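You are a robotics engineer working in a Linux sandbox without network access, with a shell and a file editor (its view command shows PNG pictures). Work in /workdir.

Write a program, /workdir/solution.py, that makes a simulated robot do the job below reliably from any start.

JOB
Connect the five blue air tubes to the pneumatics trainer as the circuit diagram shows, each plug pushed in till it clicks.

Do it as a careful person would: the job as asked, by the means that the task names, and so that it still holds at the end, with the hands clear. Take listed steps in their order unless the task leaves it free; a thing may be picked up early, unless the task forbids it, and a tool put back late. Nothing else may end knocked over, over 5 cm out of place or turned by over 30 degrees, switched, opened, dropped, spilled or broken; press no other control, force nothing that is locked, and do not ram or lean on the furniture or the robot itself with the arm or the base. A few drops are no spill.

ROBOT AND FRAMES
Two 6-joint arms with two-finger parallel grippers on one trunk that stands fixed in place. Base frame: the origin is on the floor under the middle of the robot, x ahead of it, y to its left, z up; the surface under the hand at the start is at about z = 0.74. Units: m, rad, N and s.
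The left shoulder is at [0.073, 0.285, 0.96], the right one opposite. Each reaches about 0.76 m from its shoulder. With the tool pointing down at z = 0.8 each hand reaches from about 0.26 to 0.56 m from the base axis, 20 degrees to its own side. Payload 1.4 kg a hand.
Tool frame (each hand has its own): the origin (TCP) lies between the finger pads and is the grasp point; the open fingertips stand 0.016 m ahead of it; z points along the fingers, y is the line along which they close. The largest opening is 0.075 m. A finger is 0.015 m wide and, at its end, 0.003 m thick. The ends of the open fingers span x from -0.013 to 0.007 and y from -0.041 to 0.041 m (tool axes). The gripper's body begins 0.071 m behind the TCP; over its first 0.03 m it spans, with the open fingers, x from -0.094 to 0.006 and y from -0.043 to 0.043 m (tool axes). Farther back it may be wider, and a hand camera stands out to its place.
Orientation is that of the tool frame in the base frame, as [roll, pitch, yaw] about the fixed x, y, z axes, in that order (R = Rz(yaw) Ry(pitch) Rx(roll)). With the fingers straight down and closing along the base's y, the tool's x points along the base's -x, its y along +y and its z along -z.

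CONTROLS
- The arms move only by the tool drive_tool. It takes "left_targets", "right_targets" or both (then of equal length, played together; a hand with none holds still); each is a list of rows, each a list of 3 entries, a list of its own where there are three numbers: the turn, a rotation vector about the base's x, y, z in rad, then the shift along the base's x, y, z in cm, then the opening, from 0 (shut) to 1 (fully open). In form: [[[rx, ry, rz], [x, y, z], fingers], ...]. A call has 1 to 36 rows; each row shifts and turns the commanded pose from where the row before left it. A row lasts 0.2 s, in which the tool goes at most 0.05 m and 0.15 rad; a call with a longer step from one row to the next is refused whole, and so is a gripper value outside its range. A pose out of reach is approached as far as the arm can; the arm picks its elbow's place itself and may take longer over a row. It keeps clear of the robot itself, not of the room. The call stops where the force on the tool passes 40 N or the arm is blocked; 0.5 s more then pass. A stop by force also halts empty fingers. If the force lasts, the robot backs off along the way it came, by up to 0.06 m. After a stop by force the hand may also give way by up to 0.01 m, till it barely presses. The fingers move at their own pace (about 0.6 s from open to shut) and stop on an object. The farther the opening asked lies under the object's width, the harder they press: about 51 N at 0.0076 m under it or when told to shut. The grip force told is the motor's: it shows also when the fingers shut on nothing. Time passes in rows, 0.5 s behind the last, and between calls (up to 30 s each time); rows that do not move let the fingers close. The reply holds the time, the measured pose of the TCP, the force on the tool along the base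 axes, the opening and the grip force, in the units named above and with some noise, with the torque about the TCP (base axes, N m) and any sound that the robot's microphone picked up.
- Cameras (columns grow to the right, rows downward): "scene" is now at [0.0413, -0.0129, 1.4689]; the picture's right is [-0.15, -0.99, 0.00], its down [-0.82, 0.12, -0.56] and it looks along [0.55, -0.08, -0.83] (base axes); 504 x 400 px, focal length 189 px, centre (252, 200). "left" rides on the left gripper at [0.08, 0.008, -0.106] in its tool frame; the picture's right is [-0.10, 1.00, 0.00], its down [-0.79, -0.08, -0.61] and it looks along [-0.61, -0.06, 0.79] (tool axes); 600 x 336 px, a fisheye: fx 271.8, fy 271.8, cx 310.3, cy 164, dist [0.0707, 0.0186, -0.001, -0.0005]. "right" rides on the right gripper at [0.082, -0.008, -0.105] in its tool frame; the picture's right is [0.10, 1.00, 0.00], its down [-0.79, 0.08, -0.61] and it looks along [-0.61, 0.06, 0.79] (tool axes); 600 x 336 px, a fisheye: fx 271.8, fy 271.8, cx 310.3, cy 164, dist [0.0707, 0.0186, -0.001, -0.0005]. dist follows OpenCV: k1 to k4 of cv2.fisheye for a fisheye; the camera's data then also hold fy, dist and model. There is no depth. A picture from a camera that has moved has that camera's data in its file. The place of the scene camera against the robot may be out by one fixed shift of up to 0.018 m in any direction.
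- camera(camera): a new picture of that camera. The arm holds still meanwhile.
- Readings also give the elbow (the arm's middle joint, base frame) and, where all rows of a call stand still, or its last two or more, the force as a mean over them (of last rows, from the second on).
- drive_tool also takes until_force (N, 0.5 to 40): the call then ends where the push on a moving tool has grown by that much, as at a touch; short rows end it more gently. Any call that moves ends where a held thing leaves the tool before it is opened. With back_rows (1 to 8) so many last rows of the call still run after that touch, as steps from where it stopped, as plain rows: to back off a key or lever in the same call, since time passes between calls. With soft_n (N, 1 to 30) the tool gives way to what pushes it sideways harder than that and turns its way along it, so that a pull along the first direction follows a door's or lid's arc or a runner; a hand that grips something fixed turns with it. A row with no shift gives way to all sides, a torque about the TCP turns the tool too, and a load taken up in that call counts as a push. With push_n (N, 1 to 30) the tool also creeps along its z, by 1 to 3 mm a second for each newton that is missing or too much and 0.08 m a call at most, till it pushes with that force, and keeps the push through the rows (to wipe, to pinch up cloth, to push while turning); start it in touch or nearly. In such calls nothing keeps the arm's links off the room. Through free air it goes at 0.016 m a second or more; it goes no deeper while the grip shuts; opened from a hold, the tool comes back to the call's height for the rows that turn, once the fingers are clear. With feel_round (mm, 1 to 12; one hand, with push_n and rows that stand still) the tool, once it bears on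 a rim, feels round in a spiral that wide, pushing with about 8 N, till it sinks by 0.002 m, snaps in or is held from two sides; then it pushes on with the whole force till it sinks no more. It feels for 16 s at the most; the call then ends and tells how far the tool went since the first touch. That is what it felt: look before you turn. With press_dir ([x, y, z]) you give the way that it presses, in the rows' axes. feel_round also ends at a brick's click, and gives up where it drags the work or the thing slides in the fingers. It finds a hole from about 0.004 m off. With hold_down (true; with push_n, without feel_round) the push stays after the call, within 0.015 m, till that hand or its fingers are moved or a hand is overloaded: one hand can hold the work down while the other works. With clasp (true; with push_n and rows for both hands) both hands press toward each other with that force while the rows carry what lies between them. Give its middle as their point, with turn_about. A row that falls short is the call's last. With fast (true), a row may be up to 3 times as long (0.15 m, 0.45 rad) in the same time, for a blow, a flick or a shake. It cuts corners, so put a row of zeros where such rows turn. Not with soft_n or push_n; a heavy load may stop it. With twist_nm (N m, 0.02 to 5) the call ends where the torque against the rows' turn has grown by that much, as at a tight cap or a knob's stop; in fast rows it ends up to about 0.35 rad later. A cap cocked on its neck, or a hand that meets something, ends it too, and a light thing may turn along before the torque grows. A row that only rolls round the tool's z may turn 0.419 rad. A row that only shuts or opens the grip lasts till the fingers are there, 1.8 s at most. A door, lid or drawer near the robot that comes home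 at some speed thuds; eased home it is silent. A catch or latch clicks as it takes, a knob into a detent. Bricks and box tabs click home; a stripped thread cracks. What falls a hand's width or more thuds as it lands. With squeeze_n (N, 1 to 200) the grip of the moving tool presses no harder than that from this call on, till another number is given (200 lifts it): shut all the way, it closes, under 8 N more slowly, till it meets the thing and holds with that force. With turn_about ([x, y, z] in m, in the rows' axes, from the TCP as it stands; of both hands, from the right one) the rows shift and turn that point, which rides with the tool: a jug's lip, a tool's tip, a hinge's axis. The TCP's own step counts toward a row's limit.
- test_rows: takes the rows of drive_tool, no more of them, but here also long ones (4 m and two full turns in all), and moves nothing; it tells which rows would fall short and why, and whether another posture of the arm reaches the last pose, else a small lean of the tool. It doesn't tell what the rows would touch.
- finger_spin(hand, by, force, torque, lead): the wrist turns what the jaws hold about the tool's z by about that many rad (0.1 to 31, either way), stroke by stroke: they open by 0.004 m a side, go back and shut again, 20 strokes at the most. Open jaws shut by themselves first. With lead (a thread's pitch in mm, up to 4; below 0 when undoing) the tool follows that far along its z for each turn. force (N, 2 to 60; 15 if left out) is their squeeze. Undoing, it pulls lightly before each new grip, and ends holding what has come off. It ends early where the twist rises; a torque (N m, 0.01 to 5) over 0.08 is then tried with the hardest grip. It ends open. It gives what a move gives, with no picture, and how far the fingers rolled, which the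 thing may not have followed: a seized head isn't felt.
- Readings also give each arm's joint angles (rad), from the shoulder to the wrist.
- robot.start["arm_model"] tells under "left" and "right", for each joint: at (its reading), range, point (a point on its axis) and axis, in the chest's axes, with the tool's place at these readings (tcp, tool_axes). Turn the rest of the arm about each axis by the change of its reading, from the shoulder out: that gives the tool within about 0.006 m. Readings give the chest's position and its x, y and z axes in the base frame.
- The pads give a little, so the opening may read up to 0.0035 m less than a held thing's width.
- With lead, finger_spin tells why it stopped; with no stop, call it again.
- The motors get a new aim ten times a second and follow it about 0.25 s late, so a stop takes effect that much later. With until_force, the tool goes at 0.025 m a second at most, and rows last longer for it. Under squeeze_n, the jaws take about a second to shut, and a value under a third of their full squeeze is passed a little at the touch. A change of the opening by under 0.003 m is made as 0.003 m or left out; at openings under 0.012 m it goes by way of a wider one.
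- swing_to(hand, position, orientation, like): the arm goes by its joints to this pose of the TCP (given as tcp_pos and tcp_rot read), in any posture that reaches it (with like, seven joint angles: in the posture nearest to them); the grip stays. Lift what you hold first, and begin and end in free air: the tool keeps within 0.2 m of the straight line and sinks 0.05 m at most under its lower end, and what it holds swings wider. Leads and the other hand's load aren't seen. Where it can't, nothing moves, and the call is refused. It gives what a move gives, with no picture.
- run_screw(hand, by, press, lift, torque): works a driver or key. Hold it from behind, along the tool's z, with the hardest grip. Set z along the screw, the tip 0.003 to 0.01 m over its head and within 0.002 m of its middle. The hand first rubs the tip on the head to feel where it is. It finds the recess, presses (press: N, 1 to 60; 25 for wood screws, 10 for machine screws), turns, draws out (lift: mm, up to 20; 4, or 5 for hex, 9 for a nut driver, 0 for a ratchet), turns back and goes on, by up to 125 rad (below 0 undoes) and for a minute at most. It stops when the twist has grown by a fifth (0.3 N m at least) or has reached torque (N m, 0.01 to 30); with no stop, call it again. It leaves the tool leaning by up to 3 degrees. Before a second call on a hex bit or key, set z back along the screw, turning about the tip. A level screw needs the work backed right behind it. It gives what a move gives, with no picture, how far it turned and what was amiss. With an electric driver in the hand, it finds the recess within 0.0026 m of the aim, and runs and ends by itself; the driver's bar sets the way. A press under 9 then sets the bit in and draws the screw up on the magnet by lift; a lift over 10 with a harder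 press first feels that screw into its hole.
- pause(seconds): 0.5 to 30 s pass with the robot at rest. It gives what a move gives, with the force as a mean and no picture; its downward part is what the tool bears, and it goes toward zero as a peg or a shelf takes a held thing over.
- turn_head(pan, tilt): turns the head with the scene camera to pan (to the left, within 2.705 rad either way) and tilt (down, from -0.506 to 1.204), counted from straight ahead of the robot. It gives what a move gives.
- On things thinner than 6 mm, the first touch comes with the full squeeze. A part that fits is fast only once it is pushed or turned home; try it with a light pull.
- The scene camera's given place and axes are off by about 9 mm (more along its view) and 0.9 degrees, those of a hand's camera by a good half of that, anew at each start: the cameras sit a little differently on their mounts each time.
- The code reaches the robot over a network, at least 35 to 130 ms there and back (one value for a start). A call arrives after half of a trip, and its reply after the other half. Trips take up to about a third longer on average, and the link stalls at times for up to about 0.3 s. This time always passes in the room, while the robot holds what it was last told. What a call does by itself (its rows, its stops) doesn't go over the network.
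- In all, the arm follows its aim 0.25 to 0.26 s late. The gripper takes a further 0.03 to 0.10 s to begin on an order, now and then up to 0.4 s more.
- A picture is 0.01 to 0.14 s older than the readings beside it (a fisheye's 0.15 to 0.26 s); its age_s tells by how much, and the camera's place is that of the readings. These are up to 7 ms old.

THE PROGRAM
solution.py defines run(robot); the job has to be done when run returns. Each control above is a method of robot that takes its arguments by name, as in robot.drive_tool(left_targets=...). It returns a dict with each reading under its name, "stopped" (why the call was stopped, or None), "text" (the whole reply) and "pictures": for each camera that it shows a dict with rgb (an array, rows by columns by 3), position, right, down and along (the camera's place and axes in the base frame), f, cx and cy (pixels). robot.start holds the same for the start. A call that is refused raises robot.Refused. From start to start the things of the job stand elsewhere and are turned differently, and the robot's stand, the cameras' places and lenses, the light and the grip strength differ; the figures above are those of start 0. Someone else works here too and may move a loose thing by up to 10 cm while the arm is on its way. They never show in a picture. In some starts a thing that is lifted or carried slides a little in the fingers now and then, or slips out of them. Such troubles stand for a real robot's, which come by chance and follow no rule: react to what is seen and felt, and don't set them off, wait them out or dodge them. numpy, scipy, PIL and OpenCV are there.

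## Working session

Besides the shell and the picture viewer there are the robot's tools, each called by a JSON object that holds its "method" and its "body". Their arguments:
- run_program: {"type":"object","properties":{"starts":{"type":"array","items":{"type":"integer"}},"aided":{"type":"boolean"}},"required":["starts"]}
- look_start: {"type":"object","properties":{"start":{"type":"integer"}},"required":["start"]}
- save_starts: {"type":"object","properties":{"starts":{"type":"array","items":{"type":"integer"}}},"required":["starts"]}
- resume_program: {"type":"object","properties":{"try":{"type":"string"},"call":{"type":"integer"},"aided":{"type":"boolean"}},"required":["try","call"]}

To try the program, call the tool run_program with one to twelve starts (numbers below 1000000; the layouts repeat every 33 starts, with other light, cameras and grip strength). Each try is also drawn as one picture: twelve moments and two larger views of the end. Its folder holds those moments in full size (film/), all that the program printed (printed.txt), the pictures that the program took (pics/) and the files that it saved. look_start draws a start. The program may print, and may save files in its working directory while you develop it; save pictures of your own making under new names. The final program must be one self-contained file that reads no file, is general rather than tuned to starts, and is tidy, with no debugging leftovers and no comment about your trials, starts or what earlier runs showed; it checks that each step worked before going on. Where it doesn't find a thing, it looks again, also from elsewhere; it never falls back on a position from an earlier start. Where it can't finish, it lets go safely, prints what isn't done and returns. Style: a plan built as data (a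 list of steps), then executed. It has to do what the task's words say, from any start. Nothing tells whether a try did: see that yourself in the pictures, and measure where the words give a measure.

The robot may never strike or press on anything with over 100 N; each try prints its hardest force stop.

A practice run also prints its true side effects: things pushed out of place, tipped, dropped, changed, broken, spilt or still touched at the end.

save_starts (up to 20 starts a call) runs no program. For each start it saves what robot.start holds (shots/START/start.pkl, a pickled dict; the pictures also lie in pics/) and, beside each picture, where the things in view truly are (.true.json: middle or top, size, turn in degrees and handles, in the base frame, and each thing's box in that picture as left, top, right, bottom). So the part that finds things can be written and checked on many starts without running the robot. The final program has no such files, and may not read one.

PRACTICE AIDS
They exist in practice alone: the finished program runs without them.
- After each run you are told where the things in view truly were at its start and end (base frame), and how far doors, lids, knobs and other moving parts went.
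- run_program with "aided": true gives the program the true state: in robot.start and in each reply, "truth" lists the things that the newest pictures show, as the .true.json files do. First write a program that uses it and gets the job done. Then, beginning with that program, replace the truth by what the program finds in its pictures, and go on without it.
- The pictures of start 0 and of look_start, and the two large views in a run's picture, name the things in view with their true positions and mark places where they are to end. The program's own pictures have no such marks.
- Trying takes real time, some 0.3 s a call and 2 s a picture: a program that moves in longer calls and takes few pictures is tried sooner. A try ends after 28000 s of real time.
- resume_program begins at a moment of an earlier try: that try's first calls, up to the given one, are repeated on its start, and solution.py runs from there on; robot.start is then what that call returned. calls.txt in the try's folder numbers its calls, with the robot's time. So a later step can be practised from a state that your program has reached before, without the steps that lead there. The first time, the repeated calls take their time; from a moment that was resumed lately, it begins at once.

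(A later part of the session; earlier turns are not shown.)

```bash
cd /workdir && cat src/5_job.py
```

```text
# ---------------------------------------------------------------- the job

TILTS = {0.3: 0.1, 0.45: 0.0, 0.6: 0.15}
DRAG_TILTS = {0.0: 0.0, 0.35: 0.1}
SURVEY_VIEWS = ((0.12, 0.07, 0.17, 0.05), (0.23, 0.09, 0.18, -0.1),
                (0.23, -0.08, 0.18, -0.1), (0.12, -0.06, 0.17, 0.05))
CARRY_HEIGHT = 0.065
DRAG_COST = 1.3
ATTEMPTS = 12


@dataclass
class Wish:
    """A plug that might go into a port next, and the places to which it could be dragged first.

    A tube that hangs off the table is hoisted on the way there.
    """
    plug: Plug
    port: int
    cost: float
    places: list
    doubt: float = 0.0
    hoist: bool = False


class Job:
    def __init__(self, robot):
        self.robot = robot
        self.arms = [Arm(robot, side) for side in ("left", "right")]
        self.calibration = None
        self.circuit = None
        self.diagram_shots = []
        self.seated = set()
        self.busy = None
        self.tilts = {}

    @property
    def trainer(self):
        return self.calibration.trainer

    def is_done(self, pair):
        return set(pair) <= self.seated

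    def missing(self):
        return [pair for pair in self.circuit if not self.is_done(pair)]

    def landmarks(self):
        """Which ports and dots may serve to place a picture."""
        return np.array([port not in self.seated for port in range(len(PORTS))]
                        + [self.circuit is None] * len(DOTS))

    def use(self, arm):
        """Give the table to one arm; the other waits at the side."""
        if self.busy not in (None, arm):
            self.busy.park()
        self.busy = arm

    def before_trainer(self, distance, y, height, tilt, yaw=0.0):
        """A hand pose at a distance from the ports, a base y and a height over the table."""
        origin = self.trainer[:3, 3]
        heading = self.calibration.values[3]
        x = origin[0] - np.tan(heading) * (y - origin[1]) - distance
        return hand_pose([x, y, origin[2] - PORT_HEIGHT + height], tilt, heading + yaw)

    def locate_trainer(self):
        for arm in self.arms:
            arm.park()
        for pan, tilt in ((0, 0.95), (0.25, 0.85), (-0.25, 0.85), (0, 0.7)):
            self.robot.turn_head(pan=pan, tilt=tilt)
            self.robot.pause(seconds=0.5)
            trainer = find_trainer(Shot(self.robot.camera(camera="scene")["pictures"]["scene"]))
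            if trainer is not None:
                self.calibration = Calibration(trainer, {arm.side: arm.chain.usual for arm in self.arms})
                for arm in self.arms:
                    arm.calibration = self.calibration
                return
        raise Trouble("the trainer is not to be seen")

    def study(self, arm):
        """A picture of the trainer; it is kept if it shows the diagram."""
        shot = arm.look(self.landmarks())
        if sum(landmark >= len(PORTS) for landmark in shot.sighting.landmarks) >= 4:
            self.diagram_shots.append(shot)
        return shot

    def calibrate(self, arm):
        """Look at the trainer from far and near, and at the hand's own fingertips."""
        self.use(arm)
        inner = 0.04 * arm.sign
        outer = np.clip(apply(self.trainer, PORTS[0 if arm.sign > 0 else -1])[1], -0.42, 0.42)
        middle, inward = (inner + outer) / 2, -arm.sign
        views = [(0.17, middle, 0.25, 0.5, 0.15 * inward), (0.13, inner, 0.26, 0.95, 0),
                 (0.14, outer, 0.13, 0.45, 0.4 * inward), (0.07, outer, 0.07, 0.45, 0),
                 (0.07, middle, 0.07, 0.35, -0.15 * inward), (0.09, inner, 0.07, 0.55, 0.1 * inward),
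                 (0.20, middle, 0.07, 0.3, -0.35 * inward)]
        spare = [(0.2, middle, 0.2, 0.1, 0), (0.1, middle, 0.2, 0.7, 0.3 * inward),
                 (0.15, outer, 0.25, 0.2, 0.3 * inward)]
        backdrop, good = 0, 0
        for number, view in enumerate(views + spare):
            if number >= len(views) and good >= len(views) - 1 and arm.side in self.calibration.fingertips:
                return
            target = self.before_trainer(*view)
            if arm.room(target) < 0 or (view[2] < 0.1 and good < 2):
                debug("skip view", number, arm.room(target))
                continue
            arm.travel(target)
            shot = self.study(arm)
            good += len(shot.sighting.landmarks) >= 3
            backdrop = np.maximum(backdrop, shot.rgb.mean(-1))
            tips = find_fingertips(shot, backdrop, arm.camera_in_tool)
            if tips is not None and good:
                self.calibration.add_fingertips(arm.side, shot, arm.camera_in_tool, tips)
        if good < 4 or arm.side not in self.calibration.fingertips:
            raise Trouble(f"the {arm.side} camera could not be calibrated")

    def read_circuit(self):
        for y, height, tilt in ((0.1, 0.28, 0.9), (0.0, 0.32, 0.8), (0.2, 0.24, 1.0), (None, 0, 0)):
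            for shot in self.diagram_shots:
                self.calibration.place(shot)
            self.circuit = read_diagram(self.diagram_shots, self.calibration.board)
            if self.circuit or y is None:
                break
            for arm in self.arms:
                self.use(arm)
                arm.travel(self.before_trainer(0.12, y * arm.sign, height, tilt))
                self.study(arm)
        if not self.circuit:
            raise Trouble("the diagram cannot be read")

    # ------------------------------------------------------------ looking

    def port_frame(self, port):
        return self.trainer @ pose(PORTS[port])

    def arm_for(self, y):
        if self.busy is not None and y * self.busy.sign > -0.04:
            return self.busy
        return self.arms[0 if y > 0 else 1]

    def gaze(self, arm, distance, y, height, tilt):
        """A picture from the given place, or from as near to it as the arm gets."""
        for back in np.arange(0, 1.01, 0.1):
            target = self.before_trainer(distance + back * (0.2 - distance), y + back * (0.25 * arm.sign - y),
                                         height, tilt + 0.4 * back)
            if arm.room(target, elbow=0.7) > 0.05:
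                break
        arm.travel(target)
        return arm.look(self.landmarks())

    def look_around(self, y):
        """Pictures of the table about a base y; a port that twice shows no plug home counts as free."""
        arm = self.arm_for(y)
        self.use(arm)
        arm.rise()
        outermost = self.port_frame(0 if arm.sign > 0 else -1)[1, 3] * arm.sign - 0.04
        outward = np.clip(arm.sign * y, 0.0, max(outermost, 0.1))
        doubtful = {port for port in self.seated if abs(self.port_frame(port)[1, 3] - y) < 0.3}
        for shift in (0.0, 0.03):
            shots = [self.gaze(arm, distance, (outward + aside + shift) * arm.sign, height, tilt)
                     for distance, aside, height, tilt in SURVEY_VIEWS]
            doubtful = {port for port in doubtful if has_come_out(shots, seat_of(self.calibration, port))}
            if not doubtful:
                break
        if doubtful: debug("CAME OUT", doubtful)
        self.seated -= doubtful
        return shots

    def survey(self, y):
        shots = self.look_around(y)
        scene = Scene(shots, self.calibration, self.seated, [pair for pair in self.circuit if self.is_done(pair)])
        debug_scene(scene)
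        return scene

    def inspect(self):
        """Look at every port once more."""
        for port in (7, 2):
            self.look_around(self.port_frame(port)[1, 3])

    # ------------------------------------------------------------ choosing

    def tilts_at(self, arm, port):
        """The tilts with which an arm can push a plug into a port, with their costs."""
        if (arm, port) not in self.tilts:
            rooms = {tilt: arm.room(self.port_frame(port) @ hand_pose([-0.022, 0, 0.011], tilt), elbow=0.6)
                     for tilt in TILTS}
            self.tilts[arm, port] = {tilt: TILTS[tilt] + 4 * max(0.4 - room, 0)
                                     for tilt, room in rooms.items() if room > 0.12}
        return self.tilts[arm, port]

    def landing(self, first, second, spread):
        """Where the free plug lies when its tube runs from the first port in a bow spread by an angle."""
        side = np.sign(PORT_Y[second] - PORT_Y[first])
        place = [-0.004 - 0.13 * spread, PORT_Y[first] + side * (TUBE_SPAN + 0.07 * spread), PLUG_RADIUS]
        return Plug(apply(self.calibration.table, place), self.calibration.values[3] + side * spread, 0.0)

    def new_tube_wishes(self, scene, pair):
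        """Each end of each loose tube, for the port on its side; the leftmost tube is best."""
        free = [plug for plug in scene.loose if scene.partner.get(plug) not in scene.seated.values()]
        middles = [np.mean([scene.curve(end)[:15, 1].mean() for end in (plug, scene.partner.get(plug, plug))])
                   for plug in free]
        for plug, middle in zip(free, middles):
            first, second = sorted(pair, reverse=not scene.is_left_end(plug))
            drag = (self.port_frame(first)[1, 3] - plug.centre[1]) * np.sign(second - first)
            obstacles = scene.obstacles(plug, whole_tube=True)
            landings = [self.landing(first, second, np.clip(spread + 8 * drag, 0.1, 1.1)) for spread in (0.2, 0.5)]
            cost = (np.mean([min(crowding(other, obstacles, scene.table), 1.5) for other in landings])
                    + 3 * abs(drag) + 20 * (max(middles) - middle)
                    + 2 * (plug not in scene.partner) + 5 * max(0.5 - plug.score, 0))
            turned = plug.yaw - np.clip(plug.yaw, -1.2, 1.2) * (abs(plug.yaw) > 0.6)
            y = apply(inverse(scene.table), plug.centre)[1]
            hangs = plug not in scene.partner and apply(inverse(scene.table), scene.curve(plug)[-1])[0] < -0.26
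            places = [Plug(apply(scene.table, [x, y + aside, PLUG_RADIUS]), turned, 0.0)
                      for x in ((-0.05,) if hangs else (-0.05, -0.09, -0.13)) for aside in np.linspace(-0.12, 0.12, 9)]
            yield Wish(plug, first, cost, places, doubt=8.0 * hangs, hoist=hangs)

    def other_end_wishes(self, scene, first, second):
        """The free end of the tube that is in the first port."""
        plug = scene.partner.get(scene.seated[first])
        certainty = scene.certainty(scene.seated[first])
        debug("certainty", certainty)
        debug_partner(scene, scene.seated[first], plug)
        if plug:
            places = [self.landing(first, second, spread) for spread in np.linspace(0, 1.2, 9)]
            yield Wish(plug, second, 0.0, places, doubt=0.6 * max(8 - certainty, 0))

    def direct_grasps(self, scene, wish):
        obstacles = scene.obstacles(wish.plug)
        for arm in self.arms:
            grasp = best_grasp(arm, wish.plug, obstacles, scene.table, self.tilts_at(arm, wish.port))
            if grasp:
                grasp.port = wish.port
                grasp.cost += wish.cost + wish.doubt + 0.2 * (arm is not self.busy)
                yield grasp

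    def dragging_grasps(self, scene, wish):
        """Grasps on the plug or its tube that drag the plug to a better place."""
        plug, obstacles = wish.plug, scene.obstacles(wish.plug)
        places = []
        for place in wish.places:
            if np.linalg.norm(place.centre - plug.centre) > 0.022:
                reached = any(self.tilts_at(arm, wish.port) and arm.room(Grasp(arm, place).hand) > 0.05
                              for arm in self.arms)
                distance = abs(place.centre[1] - self.port_frame(wish.port)[1, 3])
                cost = crowding(place, obstacles, scene.table) + (2 * distance if reached else 2 + 10 * distance)
                places.append((cost, place))
        handles = [plug] + [handle for handle, _, _ in scene.handles(plug, 0.024, 0.174)]
        for handle, arm in itertools.product(handles, self.arms):
            grasp = best_grasp(arm, handle, obstacles, scene.table, DRAG_TILTS, [-0.01 * (handle is plug)])
            if grasp is None:
                continue
            goals = []
            for cost, place in places:
                turn = turn_about(plug.centre, wrapped(place.yaw - plug.yaw) * Z_AXIS)
                goal = shifted(turn @ grasp.hand, (place.centre - plug.centre) * [1, 1, 0] + 0.004 * Z_AXIS)
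                goals.append((cost + drag_cost(grasp.hand, goal, obstacles), goal))
            for cost, goal in sorted(goals, key=lambda entry: entry[0])[:5]:
                top = shifted(goal @ pose(turn=rotation(-0.8 * Y_AXIS)), [0, 0.1 * arm.sign, 0.38])
                way = [top, goal] if wish.hoist else [goal]
                if min(map(arm.room, way)) > 0.02:
                    grasp.way = [shifted(grasp.hand, 0.006 * Z_AXIS)] + way
                    grasp.cost += wish.cost + cost + 14 * np.linalg.norm(handle.centre - plug.centre)
                    yield grasp
                    break

    def fetching_grasps(self, scene, first, second):
        """Grasps far out on the first port's tube that lift its unseen end and lay it before the ports."""
        plug, side = scene.seated[first], np.sign(PORT_Y[second] - PORT_Y[first])
        obstacles = scene.obstacles(plug)
        for (handle, length, heading), arm in itertools.product(scene.handles(plug, 0.15, 0.28), self.arms):
            grasp = best_grasp(arm, handle, obstacles, scene.table, DRAG_TILTS, [0.0])
            place = apply(scene.table, [-0.13, PORT_Y[first] + side * (length - 0.13), PLUG_RADIUS + 0.004])
            top = place + [0.02, 0, 0.08]
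            cost = 25 * abs(length - 0.25) + crowding(Plug(place, side * np.pi / 2, 0.0), obstacles, scene.table)
            for limit in (1.6, 1.2, 0.8) if grasp else ():
                angle = np.clip(wrapped(side * 0.8 - heading), -limit, limit)
                turned = turn_about(handle.centre, angle * Z_AXIS) @ grasp.hand
                way = [shifted(grasp.hand, 0.02 * Z_AXIS), shifted(turned, top - handle.centre),
                       shifted(turned, place - handle.centre)]
                if min(map(arm.room, way)) > 0.02:
                    grasp.way = way
                    grasp.cost += cost - limit
                    yield grasp
                    break

    def choose(self, scene, pair, tried, may_fetch):
        """The best next grasp for a pair of ports; those like the ones already tried cost more."""
        def cost(grasp):
            alike = [other for other in tried if (other.port is None) == (grasp.port is None)]
            near = sum(np.linalg.norm(other.plug.centre - grasp.plug.centre) < 0.012 for other in alike)
            return grasp.cost + 1.5 * near + (grasp.port is None) * (DRAG_COST + 0.7 * len(alike))

        started = pair[0] in self.seated
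        wishes = list(self.other_end_wishes(scene, *pair) if started else self.new_tube_wishes(scene, pair))
        grasps = [grasp for wish in wishes for grasp in self.direct_grasps(scene, wish)]
        for wish in sorted(wishes, key=lambda wish: wish.cost)[:3]:
            if wish.cost + DRAG_COST < min(map(cost, grasps), default=np.inf):
                grasps += self.dragging_grasps(scene, wish)
        if started and may_fetch and not grasps:
            grasps += self.fetching_grasps(scene, *pair)
        debug("options", [(g.arm.side[0], g.port, round(float(g.plug.centre[1]), 3), round(float(cost(g)), 1)) for g in sorted(grasps, key=cost)[:5]])
        return min(grasps, key=cost, default=None)

    # ------------------------------------------------------------ handling

    def reach_for(self, grasp, scene):
        """Bring the open fingers round the grasp's plug or tube; a plug is measured anew on the way."""
        arm, shots = grasp.arm, scene.shots
        arm.opening = grasp.gap / FULL_OPENING
        if arm is not self.busy:
            self.use(arm)
            x, y = apply(inverse(scene.table), grasp.plug.centre)[0], grasp.plug.centre[1]
            shots = [self.gaze(arm, 0.08 - x, y + aside * arm.sign, 0.15, 0.0) for aside in (0.08, -0.06)]
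        hover = grasp.hand @ pose(-0.04 * Z_AXIS)
        arm.travel(shifted(hover, 0.06 * Z_AXIS), hover)
        close_up = arm.look(self.landmarks())
        if grasp.plug in scene.loose:
            plug = fit_plug(shots + [close_up], grasp.plug, scene.table[2, 3])
            still_there = plug_scores([close_up], np.r_[plug.centre, plug.yaw, plug.pitch][None], 2.5)[0]
            debug("refit", (plug.centre - grasp.plug.centre) * 1e3, plug.score, still_there, debug_error(plug.frame))
            if still_there[[DARK, BRASS]].max() < 0.2:
                raise Trouble("the plug is no longer where it was seen")
            grasp.plug = plug
        hand = grasp.hand
        arm.approach(hand @ pose(-0.012 * Z_AXIS), 0.012 * hand[:3, 2], grasp.gap / 2 - PLUG_RADIUS - 0.002)
        arm.glide(shifted(arm.to_read(hand), arm.aim_off), stride=0.005, rest=1)
        debug("at grasp", difference(hand, arm.true) * 1e3)

    def drag(self, grasp):
        grasp.arm.grip(0.003)
        debug("closed on tube", grasp.arm.gap)
        if grasp.arm.gap < 0.004:
            raise Trouble("the fingers did not close on the tube")
        grasp.arm.carry(*grasp.way)

    def close_on(self, grasp):
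        """Grip the plug; returns its frame in the tool's."""
        grasp.arm.grip(0.0)
        debug("closed", grasp.arm.gap, difference(grasp.hand, grasp.arm.true) * 1e3)
        if not grasp.arm.holds_plug:
            raise Trouble("the fingers did not close on the plug")
        held = inverse(grasp.arm.true) @ grasp.plug.frame
        return pose(held[:3, 3] * [1, 0, 1], rotation(np.arctan2(-held[2, 0], held[0, 0]) * Y_AXIS))

    def hand_for(self, held, port, tip):
        """The tool's pose that puts the held plug's tip at a place in a port's frame."""
        return self.port_frame(port) @ pose(tip - PLUG_TIP * X_AXIS) @ inverse(held)

    def see_held(self, arm, held, weights):
        shot = arm.look(self.landmarks(), holding=True)
        frame, scores = fit_held_plug(shot, arm.true @ held, weights)
        debug("held", arm.gap, debug_error(arm.true @ held), debug_error(frame), scores)
        if not arm.holds_plug or scores.max() < 0.4:
            raise Trouble("the plug has slipped")
        return inverse(arm.true) @ frame

    def over_table(self, port):
        """The hand's pose in which the held plug is seen against the table."""
        place = apply(self.port_frame(port), [-0.14, 0, CARRY_HEIGHT + 0.015 - PORT_HEIGHT])
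        return hand_pose(place, 0.3, self.calibration.values[3])

    def present(self, arm, held, port):
        """See how the plug sits in the fingers, then bring it before the port."""
        for _ in range(3):
            arm.carry(self.over_table(port))
            arm.glide(rest=1)
            held = self.see_held(arm, held, [0.4, 0.25, 0.35])
            arm.carry(self.hand_for(held, port, [-0.035, 0, 0.012]))
            arm.travel(self.hand_for(held, port, [-0.012, 0, 0]), stride=0.015)
            again = self.see_held(arm, held, [0, 0.4, 0.6])
            if np.linalg.norm(apply(again, COLLAR * X_AXIS) - apply(held, COLLAR * X_AXIS)) < 0.002:
                break
        return held

    def push_home(self, arm, held, port):
        """Push firmly, and once more if the plug moved in without a click."""
        along, clicks, start = self.port_frame(port)[:3, 0], arm.clicks, arm.read
        for force in (22, 26):
            ran = arm.press(shifted(arm.read, 0.003 * along), apply(held, PLUG_TIP * X_AXIS), along,
                            [5, force, force, force, 5])
            debug("pulse", force, (arm.read - start)[:3, 3] * 1e3, arm.clicks > clicks)
            if arm.clicks > clicks or not ran or (arm.read - start)[:3, 3] @ along < 0.001:
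                break

    def insert(self, arm, held, port):
        """Feel for the port's mouth and push; tells whether the plug clicked."""
        frame, tip, clicks = self.port_frame(port), apply(held, PLUG_TIP * X_AXIS), arm.clicks
        along = frame[:3, 0]

        def tip_place():
            return apply(inverse(frame) @ arm.true, tip)

        search = TipSearch(unit(tip_place() - (inverse(frame) @ arm.true @ arm.camera_in_tool)[:3, 3]))
        for _ in range(4):
            aim = search.best_aim()
            arm.approach(self.hand_for(held, port, aim - 0.002 * X_AXIS), 0.010 * along, 0.001, 3)
            arm.press(arm.to_read(self.hand_for(held, port, aim)), tip, along, [1.5, 3, 5, 5])
            touch = tip_place()
            search.touched(touch)
            debug("probe", aim * 1e3, touch * 1e3, search.chance(touch))
            if search.chance(touch) > 0.35:
                self.push_home(arm, held, port)
                search.missed(touch)
            if arm.clicks > clicks:
                return True
            arm.glide(arm.read, shifted(arm.read, -(0.015 + max(tip_place()[0], 0)) * along), stride=0.02)
            if not arm.holds_plug:
                raise Trouble("the plug has slipped")
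            arm.travel(self.hand_for(held, port, aim - 0.012 * X_AXIS))
        return False

    def deliver(self, grasp):
        """Take the plug to its port; if that fails it is laid back where it was."""
        arm, port, table = grasp.arm, grasp.port, self.calibration.table
        held = self.close_on(grasp)
        x, _, height = apply(inverse(table), grasp.plug.centre)
        raised = shifted(arm.true, 0.015 * Z_AXIS if height < 0.035 else -0.025 * grasp.plug.axis)
        lifted = shifted(arm.true, [min(-0.05 - x, 0), 0, max(CARRY_HEIGHT - height, 0.02)])
        try:
            arm.carry(raised, lifted)
            for _ in range(3):
                held = self.present(arm, held, port)
                if self.insert(arm, held, port):
                    self.seated.add(port)
                    return
            raise Trouble(f"the plug does not go into {PORT_NAMES[port]}")
        except Trouble:
            if arm.gap > 0.002:
                back = shifted(arm.read, min(-0.06 - apply(inverse(table), arm.true[:3, 3])[0], 0) * X_AXIS)
                arm.glide(back, arm.to_read(lifted), arm.to_read(shifted(raised, -0.01 * Z_AXIS)), stride=0.02)
            raise

    def let_go(self, arm, gap=0.024):
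        arm.glide(arm.read, stride=0.02, rest=1)
        arm.grip(gap)
        arm.glide(arm.read @ pose(-0.05 * Z_AXIS), stride=0.02)
        arm.rise()

    def plug_in(self, pair):
        """Bring one more plug into one of the pair's ports."""
        started = self.seated & set(pair)
        pair = sorted(pair, key=lambda port: port not in started)
        home = self.landing(*pair, 0.0).centre[1] if started else apply(self.trainer, PORTS[pair].mean(0))[1]
        elsewhere = itertools.cycle([home - 0.08, home + 0.08] + ([home] if started else [-0.3, 0.3, 0.0]))
        y, tried, misses = home, [], 0
        for _ in range(ATTEMPTS):
            scene = self.survey(y)
            if self.seated & set(pair) != started:
                return
            grasp = self.choose(scene, pair, tried, may_fetch=misses > 0)
            if grasp is None:
                debug("no grasp")
                y, misses = next(elsewhere), misses + 1
                continue
            debug("GRASP", pair, grasp.arm.side, grasp.port, apply(inverse(scene.table), grasp.plug.centre), grasp.plug.yaw, grasp.tilt, grasp.place, grasp.gap, grasp.cost, grasp.way and (len(grasp.way), difference(grasp.hand, grasp.way[-1]).round(2)))
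            if abs(grasp.plug.centre[1] - y) > 0.25:
                y = grasp.plug.centre[1]
                continue
            tried.append(grasp)
            try:
                self.reach_for(grasp, scene)
                if grasp.port is not None:
                    return self.deliver(grasp)
                self.drag(grasp)
            except Trouble as trouble:
                debug("TROUBLE", trouble)
                continue
            finally:
                self.let_go(grasp.arm, min(grasp.gap, 0.024))
        raise Trouble("no plug could be brought in")

    def connect(self, pair):
        for _ in range(5):
            if self.is_done(pair):
                return
            self.plug_in(pair)
        if not self.is_done(pair):
            raise Trouble("the plugs do not stay in")
```

```bash
cd /workdir && cat src/0_base.py src/2_plugs.py
```

```text
"""Connect five air tubes to a pneumatics trainer as its circuit diagram shows.

The hand cameras are first calibrated on the trainer's ports, which also
locates the trainer.  The diagram is read and turned into a list of steps.
Each step finds a plug, takes it, measures how it sits in the fingers and
pushes it into its port until the click is heard.

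Poses are 4 x 4 matrices in the base frame; units are m, rad and N.  A "read"
pose is what the motors report, a "true" pose is the calibrated one.
"""
import itertools
from dataclasses import dataclass, field

import cv2
import numpy as np

TABLE_HEIGHT = 0.74

# The trainer's frame: origin in the mouth of the air port, x into the ports, z up.
PORT_NAMES = ("air", "valve 1", "valve 2", "valve 4", "yellow IN", "yellow OUT",
              "green IN", "green OUT", "cylinder A", "cylinder B")
PORT_COLOURS = ("red", "grey", "grey", "grey", "yellow", "yellow", "green", "green", "grey", "grey")
PORT_Y = -np.array([0, 0.080, 0.125, 0.170, 0.2427, 0.2877, 0.3577, 0.4027, 0.4732, 0.5972])
PORTS = np.column_stack([0 * PORT_Y, PORT_Y, 0 * PORT_Y])
PORT_HEIGHT = 0.045
SIDE_ROOM = 0.18

# The diagram repeats the row of ports, smaller, on a board that leans back.
DIAGRAM_SCALE = 0.6015
DIAGRAM_LEAN = np.radians(30)
DOTS = DIAGRAM_SCALE * (PORTS - (PORTS[0] + PORTS[-1]) / 2)

# A plug along its axis, from its middle toward its tip.
PLUG_RADIUS, COLLAR_RADIUS = 0.006, 0.0055
PLUG_REAR, COLLAR, COLLAR_END, BODY_END, PLUG_TIP = -0.021, -0.0165, -0.012, 0.012, 0.021
TUBE_RADIUS = 0.003
TUBE_LENGTH = 0.364
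TUBE_SPAN = 0.087
SEATED = -0.011

FULL_OPENING = 0.075
FINGERTIP = np.array([0.005, 0.0398, 0.016])
FINGER_OUTLINE = np.array([[0.0055, 0.0454, -0.0114], [0.0055, 0.0407, 0.016],
                           [0.005, 0.0379, 0.016], [-0.0055, 0.0379, 0.016],
                           [-0.0125, 0.0379, 0.0085], [-0.0135, 0.0379, -0.0114]])
HAND_OUTLINE = np.array([[-0.094, -0.06, -0.09], [-0.094, 0.06, -0.09], [0, -0.06, -0.09],
                         [0, 0.06, -0.09], [0.1, -0.025, -0.11], [0.1, 0.025, -0.11]])

X_AXIS, Y_AXIS, Z_AXIS = np.eye(3)


class Trouble(Exception):
    """A step did not work out."""


# ---------------------------------------------------------------- geometry

def unit(vector):
    return vector / np.linalg.norm(vector, axis=-1, keepdims=True)


def rotation(vector):
    return cv2.Rodrigues(np.array(vector, float))[0]


def rotation_vector(matrix):
    return cv2.Rodrigues(np.array(matrix, float))[0].ravel()


def orthonormal(matrix):
    left, _, right = np.linalg.svd(np.array(matrix, float))
    return left @ right


def pose(position=(0, 0, 0), turn=np.eye(3)):
    result = np.eye(4)
    result[:3, :3], result[:3, 3] = turn, position
    return result


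def inverse(frame):
    return pose(-frame[:3, :3].T @ frame[:3, 3], frame[:3, :3].T)


def apply(frame, points):
    return np.asarray(points) @ frame[:3, :3].T + frame[:3, 3]


def shifted(frame, offset):
    return pose(offset) @ frame


def turn_about(point, vector):
    turn = rotation(vector)
    return pose(point - turn @ point, turn)


def difference(start, end):
    """Shift and rotation vector from one pose to another, as six numbers."""
    return np.r_[end[:3, 3] - start[:3, 3], rotation_vector(end[:3, :3] @ start[:3, :3].T)]


def advanced(frame, step):
    return pose(frame[:3, 3] + step[:3], rotation(step[3:]) @ frame[:3, :3])


def hand_pose(position, tilt, yaw=0.0):
    """Fingers down, then tilted so that they point ahead along the given yaw."""
    return pose(position, rotation(yaw * Z_AXIS) @ rotation((np.pi - tilt) * Y_AXIS))


def direction(yaw, pitch=0.0):
    return np.stack([np.cos(yaw) * np.cos(pitch), np.sin(yaw) * np.cos(pitch),
                     np.sin(pitch) + 0 * yaw], axis=-1)


def wrapped(angle):
    return (angle + np.pi) % (2 * np.pi) - np.pi


def jacobian(function, values, step=1e-5):
    base = function(values)
    columns = [(function(values + delta) - base) / step for delta in step * np.eye(len(values))]
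    return base, np.column_stack(columns)


@dataclass
class Posture:
    """Where the joints are, roughly what gravity puts on them, and how they shift the tool."""
    points: np.ndarray
    axes: np.ndarray
    torques: np.ndarray
    levers: np.ndarray


class Chain:
    """Kinematics of one arm."""

    def __init__(self, model, chest):
        self.live = [j for j, axis in enumerate(model["axis"]) if np.any(axis)]
        self.zero = np.array(model["at"])[self.live]
        self.limits = np.array(model["range"])[self.live]
        self.points = apply(chest, np.array(model["point"])[self.live])
        self.axes = unit(np.array(model["axis"])[self.live] @ chest[:3, :3].T)
        self.tool = chest @ pose(model["tcp"], orthonormal(model["tool_axes"]).T)
        usual = hand_pose([0.4, 0.3 * np.sign(self.points[0, 1]), 0.85], 0.0)
        self.usual = self.posture(self.solve(usual)[0])

    def forward(self, angles):
        """The tool's pose, and a point on and the axis of every joint."""
        motion, points, axes = np.eye(4), [], []
        for point, axis, angle in zip(self.points, self.axes, angles - self.zero):
            points.append(apply(motion, point))
            axes.append(motion[:3, :3] @ axis)
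            motion = motion @ turn_about(point, axis * angle)
        return motion @ self.tool, np.array(points), np.array(axes)

    def jacobian(self, angles, point):
        _, points, axes = self.forward(angles)
        return np.vstack([np.cross(axes, point - points).T, axes.T])

    def solve(self, target):
        """Joint angles for a pose, and how far the tool then stays from it."""
        angles = self.zero.copy()
        now, wanted = (frame[:3, 3] - self.points[0] for frame in (self.tool, target))
        angles[0] += self.axes[0, 2] * wrapped(np.arctan2(wanted[1], wanted[0])
                                               - np.arctan2(now[1], now[0]))
        weights = np.repeat([1, 0.2], 3)
        for _ in range(30):
            tool, points, axes = self.forward(angles)
            error = weights * difference(tool, target)
            if np.linalg.norm(error) < 2e-5:
                break
            slope = weights[:, None] * np.vstack([np.cross(axes, tool[:3, 3] - points).T, axes.T])
            step = np.linalg.solve(slope.T @ slope + 1e-4 * np.eye(6), slope.T @ error)
            angles = np.clip(angles + step / max(1, abs(step).max() / 0.5), *self.limits.T)
        return angles, np.linalg.norm(error)

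    def posture(self, angles):
        tool, points, axes = self.forward(angles)
        centres = np.array([points[1:3].mean(0), points[2:4].mean(0), points[4], points[5],
                            apply(tool, [-0.03, 0, -0.09])])
        weights = -9.81 * np.outer([1.2, 1.0, 0.45, 0.4, 0.7], Z_AXIS)
        torques = [axes[j] @ np.cross(centres - points[j], weights)[max(j - 1, 0):].sum(0)
                   for j in range(6)]
        return Posture(points, axes, np.array(torques), np.cross(axes, tool[:3, 3] - points).T)


# ---------------------------------------------------------------- pictures

class Camera:
    """The lens of one picture and its pose: as read, and as best known (`frame`)."""

    def __init__(self, picture):
        self.centre = np.array([picture["cx"], picture["cy"]])
        self.focal = np.array([picture["f"], picture.get("fy", picture["f"])])
        self.distortion = picture["dist"] if picture.get("model") == "fisheye" else None
        axes = orthonormal([picture["right"], picture["down"], picture["along"]]).T
        self.read_frame = self.frame = pose(picture["position"], axes)

    def pixels(self, points, frame=None):
        x, y, z = np.moveaxis(apply(inverse(self.frame if frame is None else frame), points), -1, 0)
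        if self.distortion is None:
            scale = 1 / np.maximum(z, 1e-3)
        else:
            radius = np.hypot(x, y) + 1e-12
            scale = self._bent(np.arctan2(radius, z)) / radius
        return self.centre + self.focal * np.stack([x * scale, y * scale], axis=-1)

    def _bent(self, angle):
        return angle * np.polyval(np.r_[self.distortion[::-1], 1], angle ** 2)

    def rays(self, pixels):
        flat = (np.asarray(pixels) - self.centre) / self.focal
        radius = np.linalg.norm(flat, axis=-1, keepdims=True) + 1e-12
        angle = np.arctan(radius)
        if self.distortion is not None:
            angles = np.linspace(0, 1.6, 800)
            angle = np.interp(radius, self._bent(angles), angles)
        local = np.concatenate([flat / radius * np.sin(angle), np.cos(angle)], axis=-1)
        return local @ self.frame[:3, :3].T


class Shot(Camera):
    """A picture; one of a hand camera also gets its sighting and colour layers."""

    def __init__(self, picture):
        super().__init__(picture)
        self.rgb = np.asarray(picture["rgb"], np.float32)
        self.sighting = self.layers = None

    def sample(self, image, points, outside=0.0):
        return sample(image, self.pixels(points), outside)


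def sample(image, pixels, outside=0.0):
    """Bilinear samples of an image at an array of (column, row) places."""
    flat = np.asarray(pixels, np.float32).reshape(-1, 2)
    padded = np.vstack([flat, np.zeros((1024 - len(flat) % 1024, 2), np.float32)])
    values = cv2.remap(image, padded.reshape(-1, 1024, 2), None, cv2.INTER_LINEAR,
                       borderValue=(outside,) * 4)
    values = values.reshape((len(padded),) + image.shape[2:])[:len(flat)]
    return values.reshape(np.shape(pixels)[:-1] + image.shape[2:])


def plane_grid(frame, rows, columns, step):
    """Points of a frame's xy plane: x runs with the rows, y with the columns."""
    x, y = np.meshgrid(np.arange(*rows, step), np.arange(*columns, step), indexing="ij")
    return apply(frame, np.stack([x, y, 0 * x], axis=-1))


def blurred(image, sigma):
    return cv2.GaussianBlur(image, (0, 0), sigma)


def blueness(rgb):
    return (rgb[..., 2] - rgb[..., 0]) / (rgb.sum(-1) + 30)


def ring_samples(image, radius, count=8):
    """The image as seen from `count` places on a circle about each pixel."""
    size = image.shape[::-1]
    return np.array([cv2.warpAffine(image, np.c_[np.eye(2), radius * direction(angle)[:2]], size,
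                                    borderMode=cv2.BORDER_REPLICATE)
                     for angle in np.arange(count) * 2 * np.pi / count])


def peaks(image, allowed, spacing):
    """Local maxima as (column, row) with sub-pixel precision, the highest first."""
    top = (image >= cv2.dilate(image, np.ones((spacing, spacing), np.uint8))) & allowed
    rows, columns = np.add(np.nonzero(top[1:-1, 1:-1]), 1)
    middle = image[rows, columns]

    def vertex(before, after):
        return 0.5 * (before - after) / np.minimum(before - 2 * middle + after, -1e-9)

    places = np.column_stack([columns + vertex(image[rows, columns - 1], image[rows, columns + 1]),
                              rows + vertex(image[rows - 1, columns], image[rows + 1, columns])])
    return places[np.argsort(-middle)]


# ---------------------------------------------------------------- plugs and tubes

DARK, BRASS, BLUE, SEEN = range(4)
LOOSE, HANGING, RIGID = range(3)
TRACE_STEP, LENGTH_SPREAD = 0.006, 0.004


def gripper_mask(shot, camera_in_tool, gap):
    """Which pixels the hand's own fingers and body leave free."""
    finger = np.array([[0.006, 0, 0.016], [-0.005, 0, 0.016], [-0.024, 0, -0.01], [-0.046, 0, -0.035],
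                       [-0.046, 0, -0.07], [0.006, 0, -0.07], [0.006, 0.003, 0.016],
                       [0.006, 0.006, -0.01], [0.006, 0.025, -0.06], [0.006, 0.025, -0.07]])
    body = list(itertools.product([0.006], np.linspace(-0.062, 0.062, 9), [-0.054, -0.12]))
    hidden = np.zeros(shot.rgb.shape[:2], np.uint8)
    for part in ((finger + [0, gap / 2, 0]) * [1, -1, 1], finger + [0, gap / 2, 0], body):
        cv2.fillConvexPoly(hidden, cv2.convexHull(np.int32(shot.pixels(part, camera_in_tool))), 1)
    return cv2.dilate(hidden, np.ones((7, 7), np.uint8)) == 0


def colour_layers(shot, table, free):
    """How dark, brassy and blue each pixel is against the table, and whether it is seen."""
    probes = plane_grid(table, (-0.28, -0.02), (-0.7, 0.1), 0.01)
    usable = shot.sample(free.astype(np.float32), probes) > 0.99
    samples = shot.sample(shot.rgb, probes[usable]) if usable.sum() > 20 else shot.rgb[free]
    ratio = shot.rgb / (np.median(samples, 0) + 1)
    warmth = (ratio[..., 0] - ratio[..., 2]) / (ratio.mean(-1) + 0.1)
    light = ratio.max(-1)
    around = cv2.morphologyEx(blurred(light, 1.5), cv2.MORPH_CLOSE, np.ones((41, 41), np.uint8))
    dark = (0.85 - light / np.clip(around, 0.55, 1.3)) / 0.5
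    layers = np.dstack([dark, (warmth - 0.08) / 0.5, (-warmth - 0.08) / 0.75, free])
    return np.clip(layers, 0, 1).astype(np.float32)


def side_spots(places, radius, colour):
    return [(place, radius, side * np.pi / 2, side, 0, colour) for place in places for side in (-1, 1)]


def arc_spots(place, radius, forward, colour, angles=(-0.7, -0.25, 0.25, 0.7)):
    return [(place, radius, angle, 0, forward, colour) for angle in angles]


# Spots on a plug's colour edges: place along the axis, radius, angle from the side
# that faces the camera, the edge's outward direction (sideways, forward), colour inside.
LYING_EDGES = np.array(side_spots(np.linspace(-0.009, 0.009, 4), PLUG_RADIUS, DARK)
                       + arc_spots(BODY_END, PLUG_RADIUS, 1, DARK)
                       + arc_spots(COLLAR_END, PLUG_RADIUS, -1, DARK)
                       + side_spots((-0.015, -0.019), COLLAR_RADIUS, BRASS)
                       + arc_spots(COLLAR_END, COLLAR_RADIUS, 1, BRASS)
                       + arc_spots(PLUG_REAR, TUBE_RADIUS, -1, BRASS, (-0.4, 0.4))
                       + side_spots((-0.026, -0.031, -0.036), TUBE_RADIUS, BLUE)
                       + arc_spots(PLUG_REAR, TUBE_RADIUS, 1, BLUE, (-0.4, 0.4)))
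HELD_EDGES = np.array(arc_spots(BODY_END, PLUG_RADIUS, 1, DARK, (-0.6, -0.45, -0.3, 0.3, 0.45, 0.6))
                      + arc_spots(COLLAR_END, COLLAR_RADIUS, 1, BRASS, np.linspace(-0.6, 0.6, 6))
                      + side_spots((-0.025,), TUBE_RADIUS, BLUE)
                      + arc_spots(PLUG_REAR, TUBE_RADIUS, 1, BLUE, np.linspace(-0.7, 0.7, 6)))


def edge_contrasts(shot, edges, centres, axes, reach):
    """Contrast and visibility of each edge spot for plugs at the given places.

    The colour is sampled `reach` pixels to either side of the edge.
    """
    place, radius, angle, sideways, forward, colour = edges.T
    sight = centres - shot.frame[:3, 3]
    width = np.minimum(reach * np.linalg.norm(sight, axis=1) / shot.focal[0], 0.003)
    across = unit(np.cross(axes, sight))
    basis = np.stack([axes, np.cross(axes, across), across, unit(np.cross(sight, across))], axis=1)
    spots = np.column_stack([place, radius * np.cos(angle), radius * np.sin(angle), 0 * place])
    normals = np.column_stack([0 * place, 0 * place, sideways, forward])
    spots, normals = centres[:, None] + spots @ basis, width[:, None, None] * (normals @ basis)
    inner, outer = shot.sample(shot.layers, np.array([spots - normals, spots + normals]))
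    seen = inner[..., SEEN] * outer[..., SEEN]
    return (inner - outer)[:, np.arange(len(colour)), colour.astype(int)] * seen, seen


def plug_scores(shots, candidates, reach, edges=LYING_EDGES):
    """How well plugs (x, y, z, yaw, pitch) match in each of their three colours."""
    centres, axes = candidates[:, :3], direction(candidates[:, 3], candidates[:, 4])
    contrast, seen = np.sum([edge_contrasts(shot, edges, centres, axes, reach) for shot in shots], 0)
    groups = np.eye(3)[edges[:, 5].astype(int)]
    return contrast @ groups / np.maximum(seen @ groups, groups.sum(0))


def best_near(merit, start, spread, rounds=9, count=150):
    """Cross-entropy search; `merit` gets candidates and how far the search has come."""
    random = np.random.default_rng(0)
    mean, covariance = np.array(start, float), np.diag(np.square(spread))
    for stage in np.linspace(0, 1, rounds):
        candidates = np.vstack([mean, random.multivariate_normal(mean, covariance, count)])
        elite = candidates[np.argsort(-merit(candidates, stage))[:count // 8]]
        covariance = 0.2 * covariance + 0.8 * (elite - mean).T @ (elite - mean) / len(elite)
        mean = elite.mean(0)
    return mean


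@dataclass(eq=False)
class Plug:
    centre: np.ndarray
    yaw: float
    pitch: float
    score: float = 0.0

    @property
    def axis(self):
        return direction(self.yaw, self.pitch)

    @property
    def frame(self):
        """x along the plug, y level."""
        return pose(self.centre, rotation(self.yaw * Z_AXIS) @ rotation(-self.pitch * Y_AXIS))

    def at(self, places):
        return self.centre + np.multiply.outer(places, self.axis)


def fit_plug(shots, plug, table_z):
    """The plug's place refined by the pictures; lying flat on the table is a little preferred."""
    def merit(candidates, stage):
        lowest = candidates[:, 2] - 0.012 * abs(np.sin(candidates[:, 4])) - table_z - PLUG_RADIUS
        return (plug_scores(shots, candidates, 2.6 - 1.4 * stage) @ [0.5, 0.3, 0.2]
                - 3 * abs(lowest) - 0.05 * abs(candidates[:, 4]))

    best = best_near(merit, np.r_[plug.centre, plug.yaw, plug.pitch], [0.003, 0.003, 0.003, 0.12, 0.12])
    return Plug(best[:3], wrapped(best[3]), best[4], plug_scores(shots, best[None], 1.8).min())


def fit_held_plug(shot, expected, weights):
    """The plug between the fingers: it can only have slid or tipped in their plane.

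    Returns its frame and the scores of its three colours.
    """
    yaw, pitch = np.arctan2(expected[1, 0], expected[0, 0]), np.arcsin(expected[2, 0])

    def placed(moves):
        centres = expected[:3, 3] + moves[:, :2] @ expected[:3, [0, 2]].T
        return np.column_stack([centres, np.full(len(moves), yaw), pitch + moves[:, 2]])

    def merit(moves, stage):
        surprise = np.log1p(np.square(moves / [0.002, 0.002, 0.06]).sum(1))
        return plug_scores([shot], placed(moves), 5 - 3.5 * stage, HELD_EDGES) @ weights - 0.03 * surprise

    move = best_near(merit, np.zeros(3), [0.004, 0.004, 0.15], count=400)
    return (expected @ pose([move[0], 0, move[1]], rotation(-move[2] * Y_AXIS)),
            plug_scores([shot], placed(move[None]), 2.5, HELD_EDGES)[0])


def seat_of(calibration, port):
    """A plug as it sits in a port."""
    return Plug(apply(calibration.trainer, PORTS[port] + SEATED * X_AXIS), calibration.values[3], 0.0)


def has_come_out(shots, seat):
    """Whether the pictures show the seat empty, or its plug standing out."""
    offsets = np.array(list(itertools.product(np.arange(-0.012, 0.0031, 0.0005), np.arange(-2, 3) * 0.001, [0])))
    candidates = np.c_[apply(seat.frame, offsets), np.tile([seat.yaw, 0], (len(offsets), 1))]
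    scores = plug_scores(shots, candidates, 2.0) @ [0.3, 0.4, 0.3]
    views = sum(shot.sample(shot.layers, seat.at(COLLAR))[SEEN] for shot in shots)
    if views > 1.5 and (scores.max() < 0.35 or offsets[scores.argmax(), 0] < -0.003): debug("SEAT", seat.centre[1], -offsets[scores.argmax()] * 1e3, scores.max(), views)
    return views > 1.5 and (scores.max() < 0.16 or (scores.max() > 0.45 and offsets[scores.argmax(), 0] < -0.0045))


def find_plugs(shots, table, known=()):
    """All plugs on or a little over the table, found by their brass collars."""
    table_z, guesses = table[2, 3], []
    heights, yaws = (grid.ravel() for grid in np.meshgrid(
        table_z + np.array([0.006, 0.011, 0.017, 0.024, 0.032, 0.042]), np.radians(np.arange(0, 360, 12))))
    for shot in shots:
        origin = shot.frame[:3, 3]
        brass, blue = (blurred(shot.layers[..., colour] * shot.layers[..., SEEN], 2) for colour in (BRASS, BLUE))
        near_blue = cv2.dilate(blue, np.ones((25, 25), np.uint8)) > 0.25
        for ray in shot.rays(peaks(brass - blurred(brass, 6), (brass > 0.2) & near_blue, 9)[:40]):
            collars = origin + np.outer((heights + 0.003 - origin[2]) / min(ray[2], -0.05), ray)
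            if -0.42 < apply(inverse(table), collars[0])[0] < 0.08:
                candidates = np.column_stack([collars + 0.017 * direction(yaws) - 0.003 * Z_AXIS, yaws, 0 * yaws])
                scores = plug_scores(shots, candidates, 3.0)
                scores = scores.min(1) + scores.mean(1) - 3 * (heights - heights.min())
                best = candidates[scores.argmax()]
                guesses.append((Plug(best[:3], best[3], 0.0, scores.max()), origin, ray))
    plugs = list(known)
    for guess, origin, ray in sorted(guesses, key=lambda guess: -guess[0].score):
        collars = np.reshape([plug.at(COLLAR) for plug in plugs], (-1, 3))
        if guess.score > 0.25 and (np.linalg.norm(np.cross(collars - origin, ray), axis=1) > 0.008).all():
            plug = fit_plug(shots, guess, table_z)
            if plug.score > 0.3 and (np.linalg.norm(collars - plug.at(COLLAR), axis=1) > 0.008).all():
                plugs.append(plug)
    return plugs[len(known):]


class TubeMap:
    """For each cell of the space over the table, how surely a tube passes through it."""

    CELL = np.array([0.002, 0.002, 0.003])

    def __init__(self, shots, table):
        self.corner = table[:3, 3] + [-0.40, -0.85, TUBE_RADIUS]
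        self.shape = np.array([225, 550, 34])
        self.layers = [(shot, np.dstack([blurred(shot.layers[..., BLUE], 1.0), shot.layers[..., SEEN]]))
                       for shot in shots]
        self.cells = np.full(self.shape, np.nan, np.float32)

    def at(self, points):
        """Values from 0 to 1; a place that no picture shows is given 0.5."""
        index = np.round((points - self.corner) / self.CELL).astype(int)
        inside = ((index >= 0) & (index < self.shape)).all(-1)
        flat = np.ravel_multi_index(np.moveaxis(index, -1, 0), self.shape, mode="clip")
        new = np.unique(flat[np.isnan(self.cells.flat[flat])])
        if len(new):
            self.cells.flat[new] = self.measure(
                self.corner + np.column_stack(np.unravel_index(new, self.shape)) * self.CELL)
        return self.cells.flat[flat] * inside

    def measure(self, points):
        blue, seen = np.moveaxis([shot.sample(layers, points) for shot, layers in self.layers], -1, 0)
        return np.exp(((seen * np.log(blue + 0.1)).sum(0) + 0.3 * np.log(0.5)) / (seen.sum(0) + 0.3)) / 1.1


def follow_tube(tube_map, start, ends, beam=1200):
    """Cheapest smooth blue curves of a tube's length from one plug: {other plug: (cost, points)}.

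    Under the key None is the curve that stays on blue the longest, wherever it ends.
    """
    step = TRACE_STEP
    turns, rises = (grid.ravel() for grid in np.meshgrid([0, -0.08, 0.08, -0.18, 0.18, -0.34, 0.34], [0, -0.12, 0.12]))
    places, costs = start.at([PLUG_REAR]), np.zeros(1)
    yaws, pitches, bends = np.array([start.yaw + np.pi]), np.array([-start.pitch]), np.zeros(1)
    floor, history, found = tube_map.corner[2], [], {}

    def path(index):
        points = []
        for earlier, links in history[::-1]:
            points.append(earlier[index])
            index = links[index]
        return np.array([start.at(PLUG_REAR)] + points[::-1])

    for count in range(1, int((TUBE_LENGTH + 0.02) / step)):
        parents = np.repeat(np.arange(len(costs)), len(turns))
        turn, rise = np.tile(turns, len(costs)), np.tile(rises, len(costs))
        yaws, pitches = yaws[parents] + turn, pitches[parents] + rise
        places = places[parents] + step * direction(yaws, pitches)
        costs = (costs[parents] + 3 * turn ** 2 + 6 * (turn - bends[parents]) ** 2 + 5 * rise ** 2
                 + 2 * abs(places[:, 2] - floor) - np.log(tube_map.at(places) + 0.05))
        bends = 0.6 * bends[parents] + 0.4 * turn
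        order = np.argsort(costs)[:6 * beam]
        order = order[costs[order] < costs[order[0]] + 25]
        cells = np.column_stack([places[order] / [0.0025, 0.0025, 0.004], yaws[order] / 0.12, pitches[order] / 0.2])
        keys = np.round(cells).astype(np.int64) @ 1000 ** np.arange(5)
        keep = order[np.sort(np.unique(keys, return_index=True)[1])[:beam]]
        places, costs, yaws, pitches, bends = (values[keep] for values in (places, costs, yaws, pitches, bends))
        history.append((places, parents[keep]))
        if count >= 8 and costs[0] - 0.65 * count < found.get(None, (np.inf,))[0]:
            found[None] = (costs[0] - 0.65 * count, path(0))
        for end in ends if count * step > TUBE_LENGTH - 0.03 else ():
            gap = end.at(PLUG_REAR) - places
            ahead = gap @ end.axis
            total = (costs + 0.3 * (TUBE_LENGTH / step - count) + ((gap ** 2).sum(1) - ahead ** 2) / 0.003 ** 2
                     + wrapped(yaws - end.yaw) ** 2 / 0.25 ** 2 + 100 * (abs(ahead) > step)
                     + ((count * step + ahead - TUBE_LENGTH) / LENGTH_SPREAD) ** 2)
            best = total.argmin()
            if total[best] < min(costs[best] + 50, found.get(end, (np.inf,))[0]):
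                found[end] = (total[best], path(best))
    return found


def cheapest_matching(plugs, costs):
    """Total cost and pairs of the best matching; a plug may stay single at a price."""
    if not plugs:
        return 0.0, []
    first, *rest = plugs
    total, pairs = cheapest_matching(rest, costs)
    choices = [(total + 25, pairs)]
    for other in rest:
        if (first, other) in costs:
            total, pairs = cheapest_matching([plug for plug in rest if plug is not other], costs)
            choices.append((total + costs[first, other], pairs + [(first, other)]))
    return min(choices, key=lambda choice: choice[0])


class Scene:
    """The plugs and tubes that a few pictures show, and which plugs belong together."""

    def __init__(self, shots, calibration, seated, joined):
        self.shots, self.table = shots, calibration.table
        self.seated = {port: seat_of(calibration, port) for port in seated}
        self.loose = find_plugs(shots, self.table, list(self.seated.values()))
        self.plugs = self.loose + list(self.seated.values())
        self.partner = {self.seated[a]: self.seated[b] for pair in joined for a, b in (pair, pair[::-1])}
        self.open_ends = [plug for plug in self.plugs if plug not in self.partner]
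        tube_map = TubeMap(shots, self.table)
        self.traces = {}
        for plug in self.plugs:
            ends = [self.partner[plug]] if plug in self.partner else self.open_ends
            self.traces[plug] = follow_tube(tube_map, plug, [end for end in ends if end is not plug])
        self.costs = {}
        for one, other in itertools.permutations(self.open_ends, 2):
            found = [self.traces[a][b][0] for a, b in ((one, other), (other, one)) if b in self.traces[a]]
            apart = np.linalg.norm(one.centre - other.centre)
            if found:
                self.costs[one, other] = np.mean(found) + 4 * (2 - len(found))
            elif apart < 0.15 and one in self.loose and other in self.loose:
                self.costs[one, other] = 40 + 50 * abs(apart - TUBE_SPAN) + 3 * abs(wrapped(one.yaw - other.yaw))
        self.total, pairs = cheapest_matching(self.open_ends, self.costs)
        self.partner.update(pairs + [pair[::-1] for pair in pairs])

    def certainty(self, plug):
        """How much dearer the best matching is in which this plug has another partner or none."""
        link = {plug, self.partner.get(plug)}
        others = {pair: cost for pair, cost in self.costs.items() if set(pair) != link}
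        return cheapest_matching(self.open_ends, others)[0] - self.total

    def curve(self, plug):
        """The tube from a plug on, to its end if that was found."""
        traces = self.traces[plug]
        return traces.get(self.partner.get(plug), traces[None])[1]

    def is_left_end(self, plug):
        """Whether the tube's bow runs to the right, seen from behind the plug."""
        if plug in self.partner and self.partner[plug] not in self.traces[plug]:
            return apply(inverse(plug.frame), self.partner[plug].centre)[1] < 0
        steps = np.diff(self.curve(plug), axis=0)
        return wrapped(np.diff(np.arctan2(steps[:, 1], steps[:, 0]))).sum() > 0

    def handles(self, plug, near, far):
        """Places to hold a plug's tube between two lengths of it, as made-up plugs.

        Each comes with its length, and the yaw in which the tube runs on from there.
        """
        curve = self.curve(plug)
        for k in range(round(near / TRACE_STEP), min(len(curve) - 2, round(far / TRACE_STEP)), 3):
            x, y, _ = curve[k + 2] - curve[k - 2]
            centre = np.r_[curve[k, :2], max(curve[k, 2] - 0.004, self.table[2, 3] + PLUG_RADIUS - 0.001)]
            for way in (1, -1):
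                yield Plug(centre, np.arctan2(way * y, way * x), 0.0), k * TRACE_STEP, np.arctan2(y, x)

    def obstacles(self, plug, whole_tube=False):
        """Balls (x, y, z, radius, kind) of everything but a plug and its half, or all, of the tube."""
        balls = [np.zeros((0, 5))]
        for other in self.plugs:
            is_partner = other is self.partner.get(plug)
            if other is plug or (is_partner and whole_tube):
                continue
            is_loose = other in self.loose
            hangs = not is_loose and self.partner.get(other) not in self.loose
            balls.append([[*centre, PLUG_RADIUS, LOOSE if is_loose else RIGID]
                          for centre in other.at(np.linspace(-0.017, 0.013, 7))])
            balls.append([[*centre, TUBE_RADIUS, HANGING if hangs else LOOSE]
                          for centre in self.curve(other)[:26 if is_partner else 36]])
        return np.vstack(balls)
```

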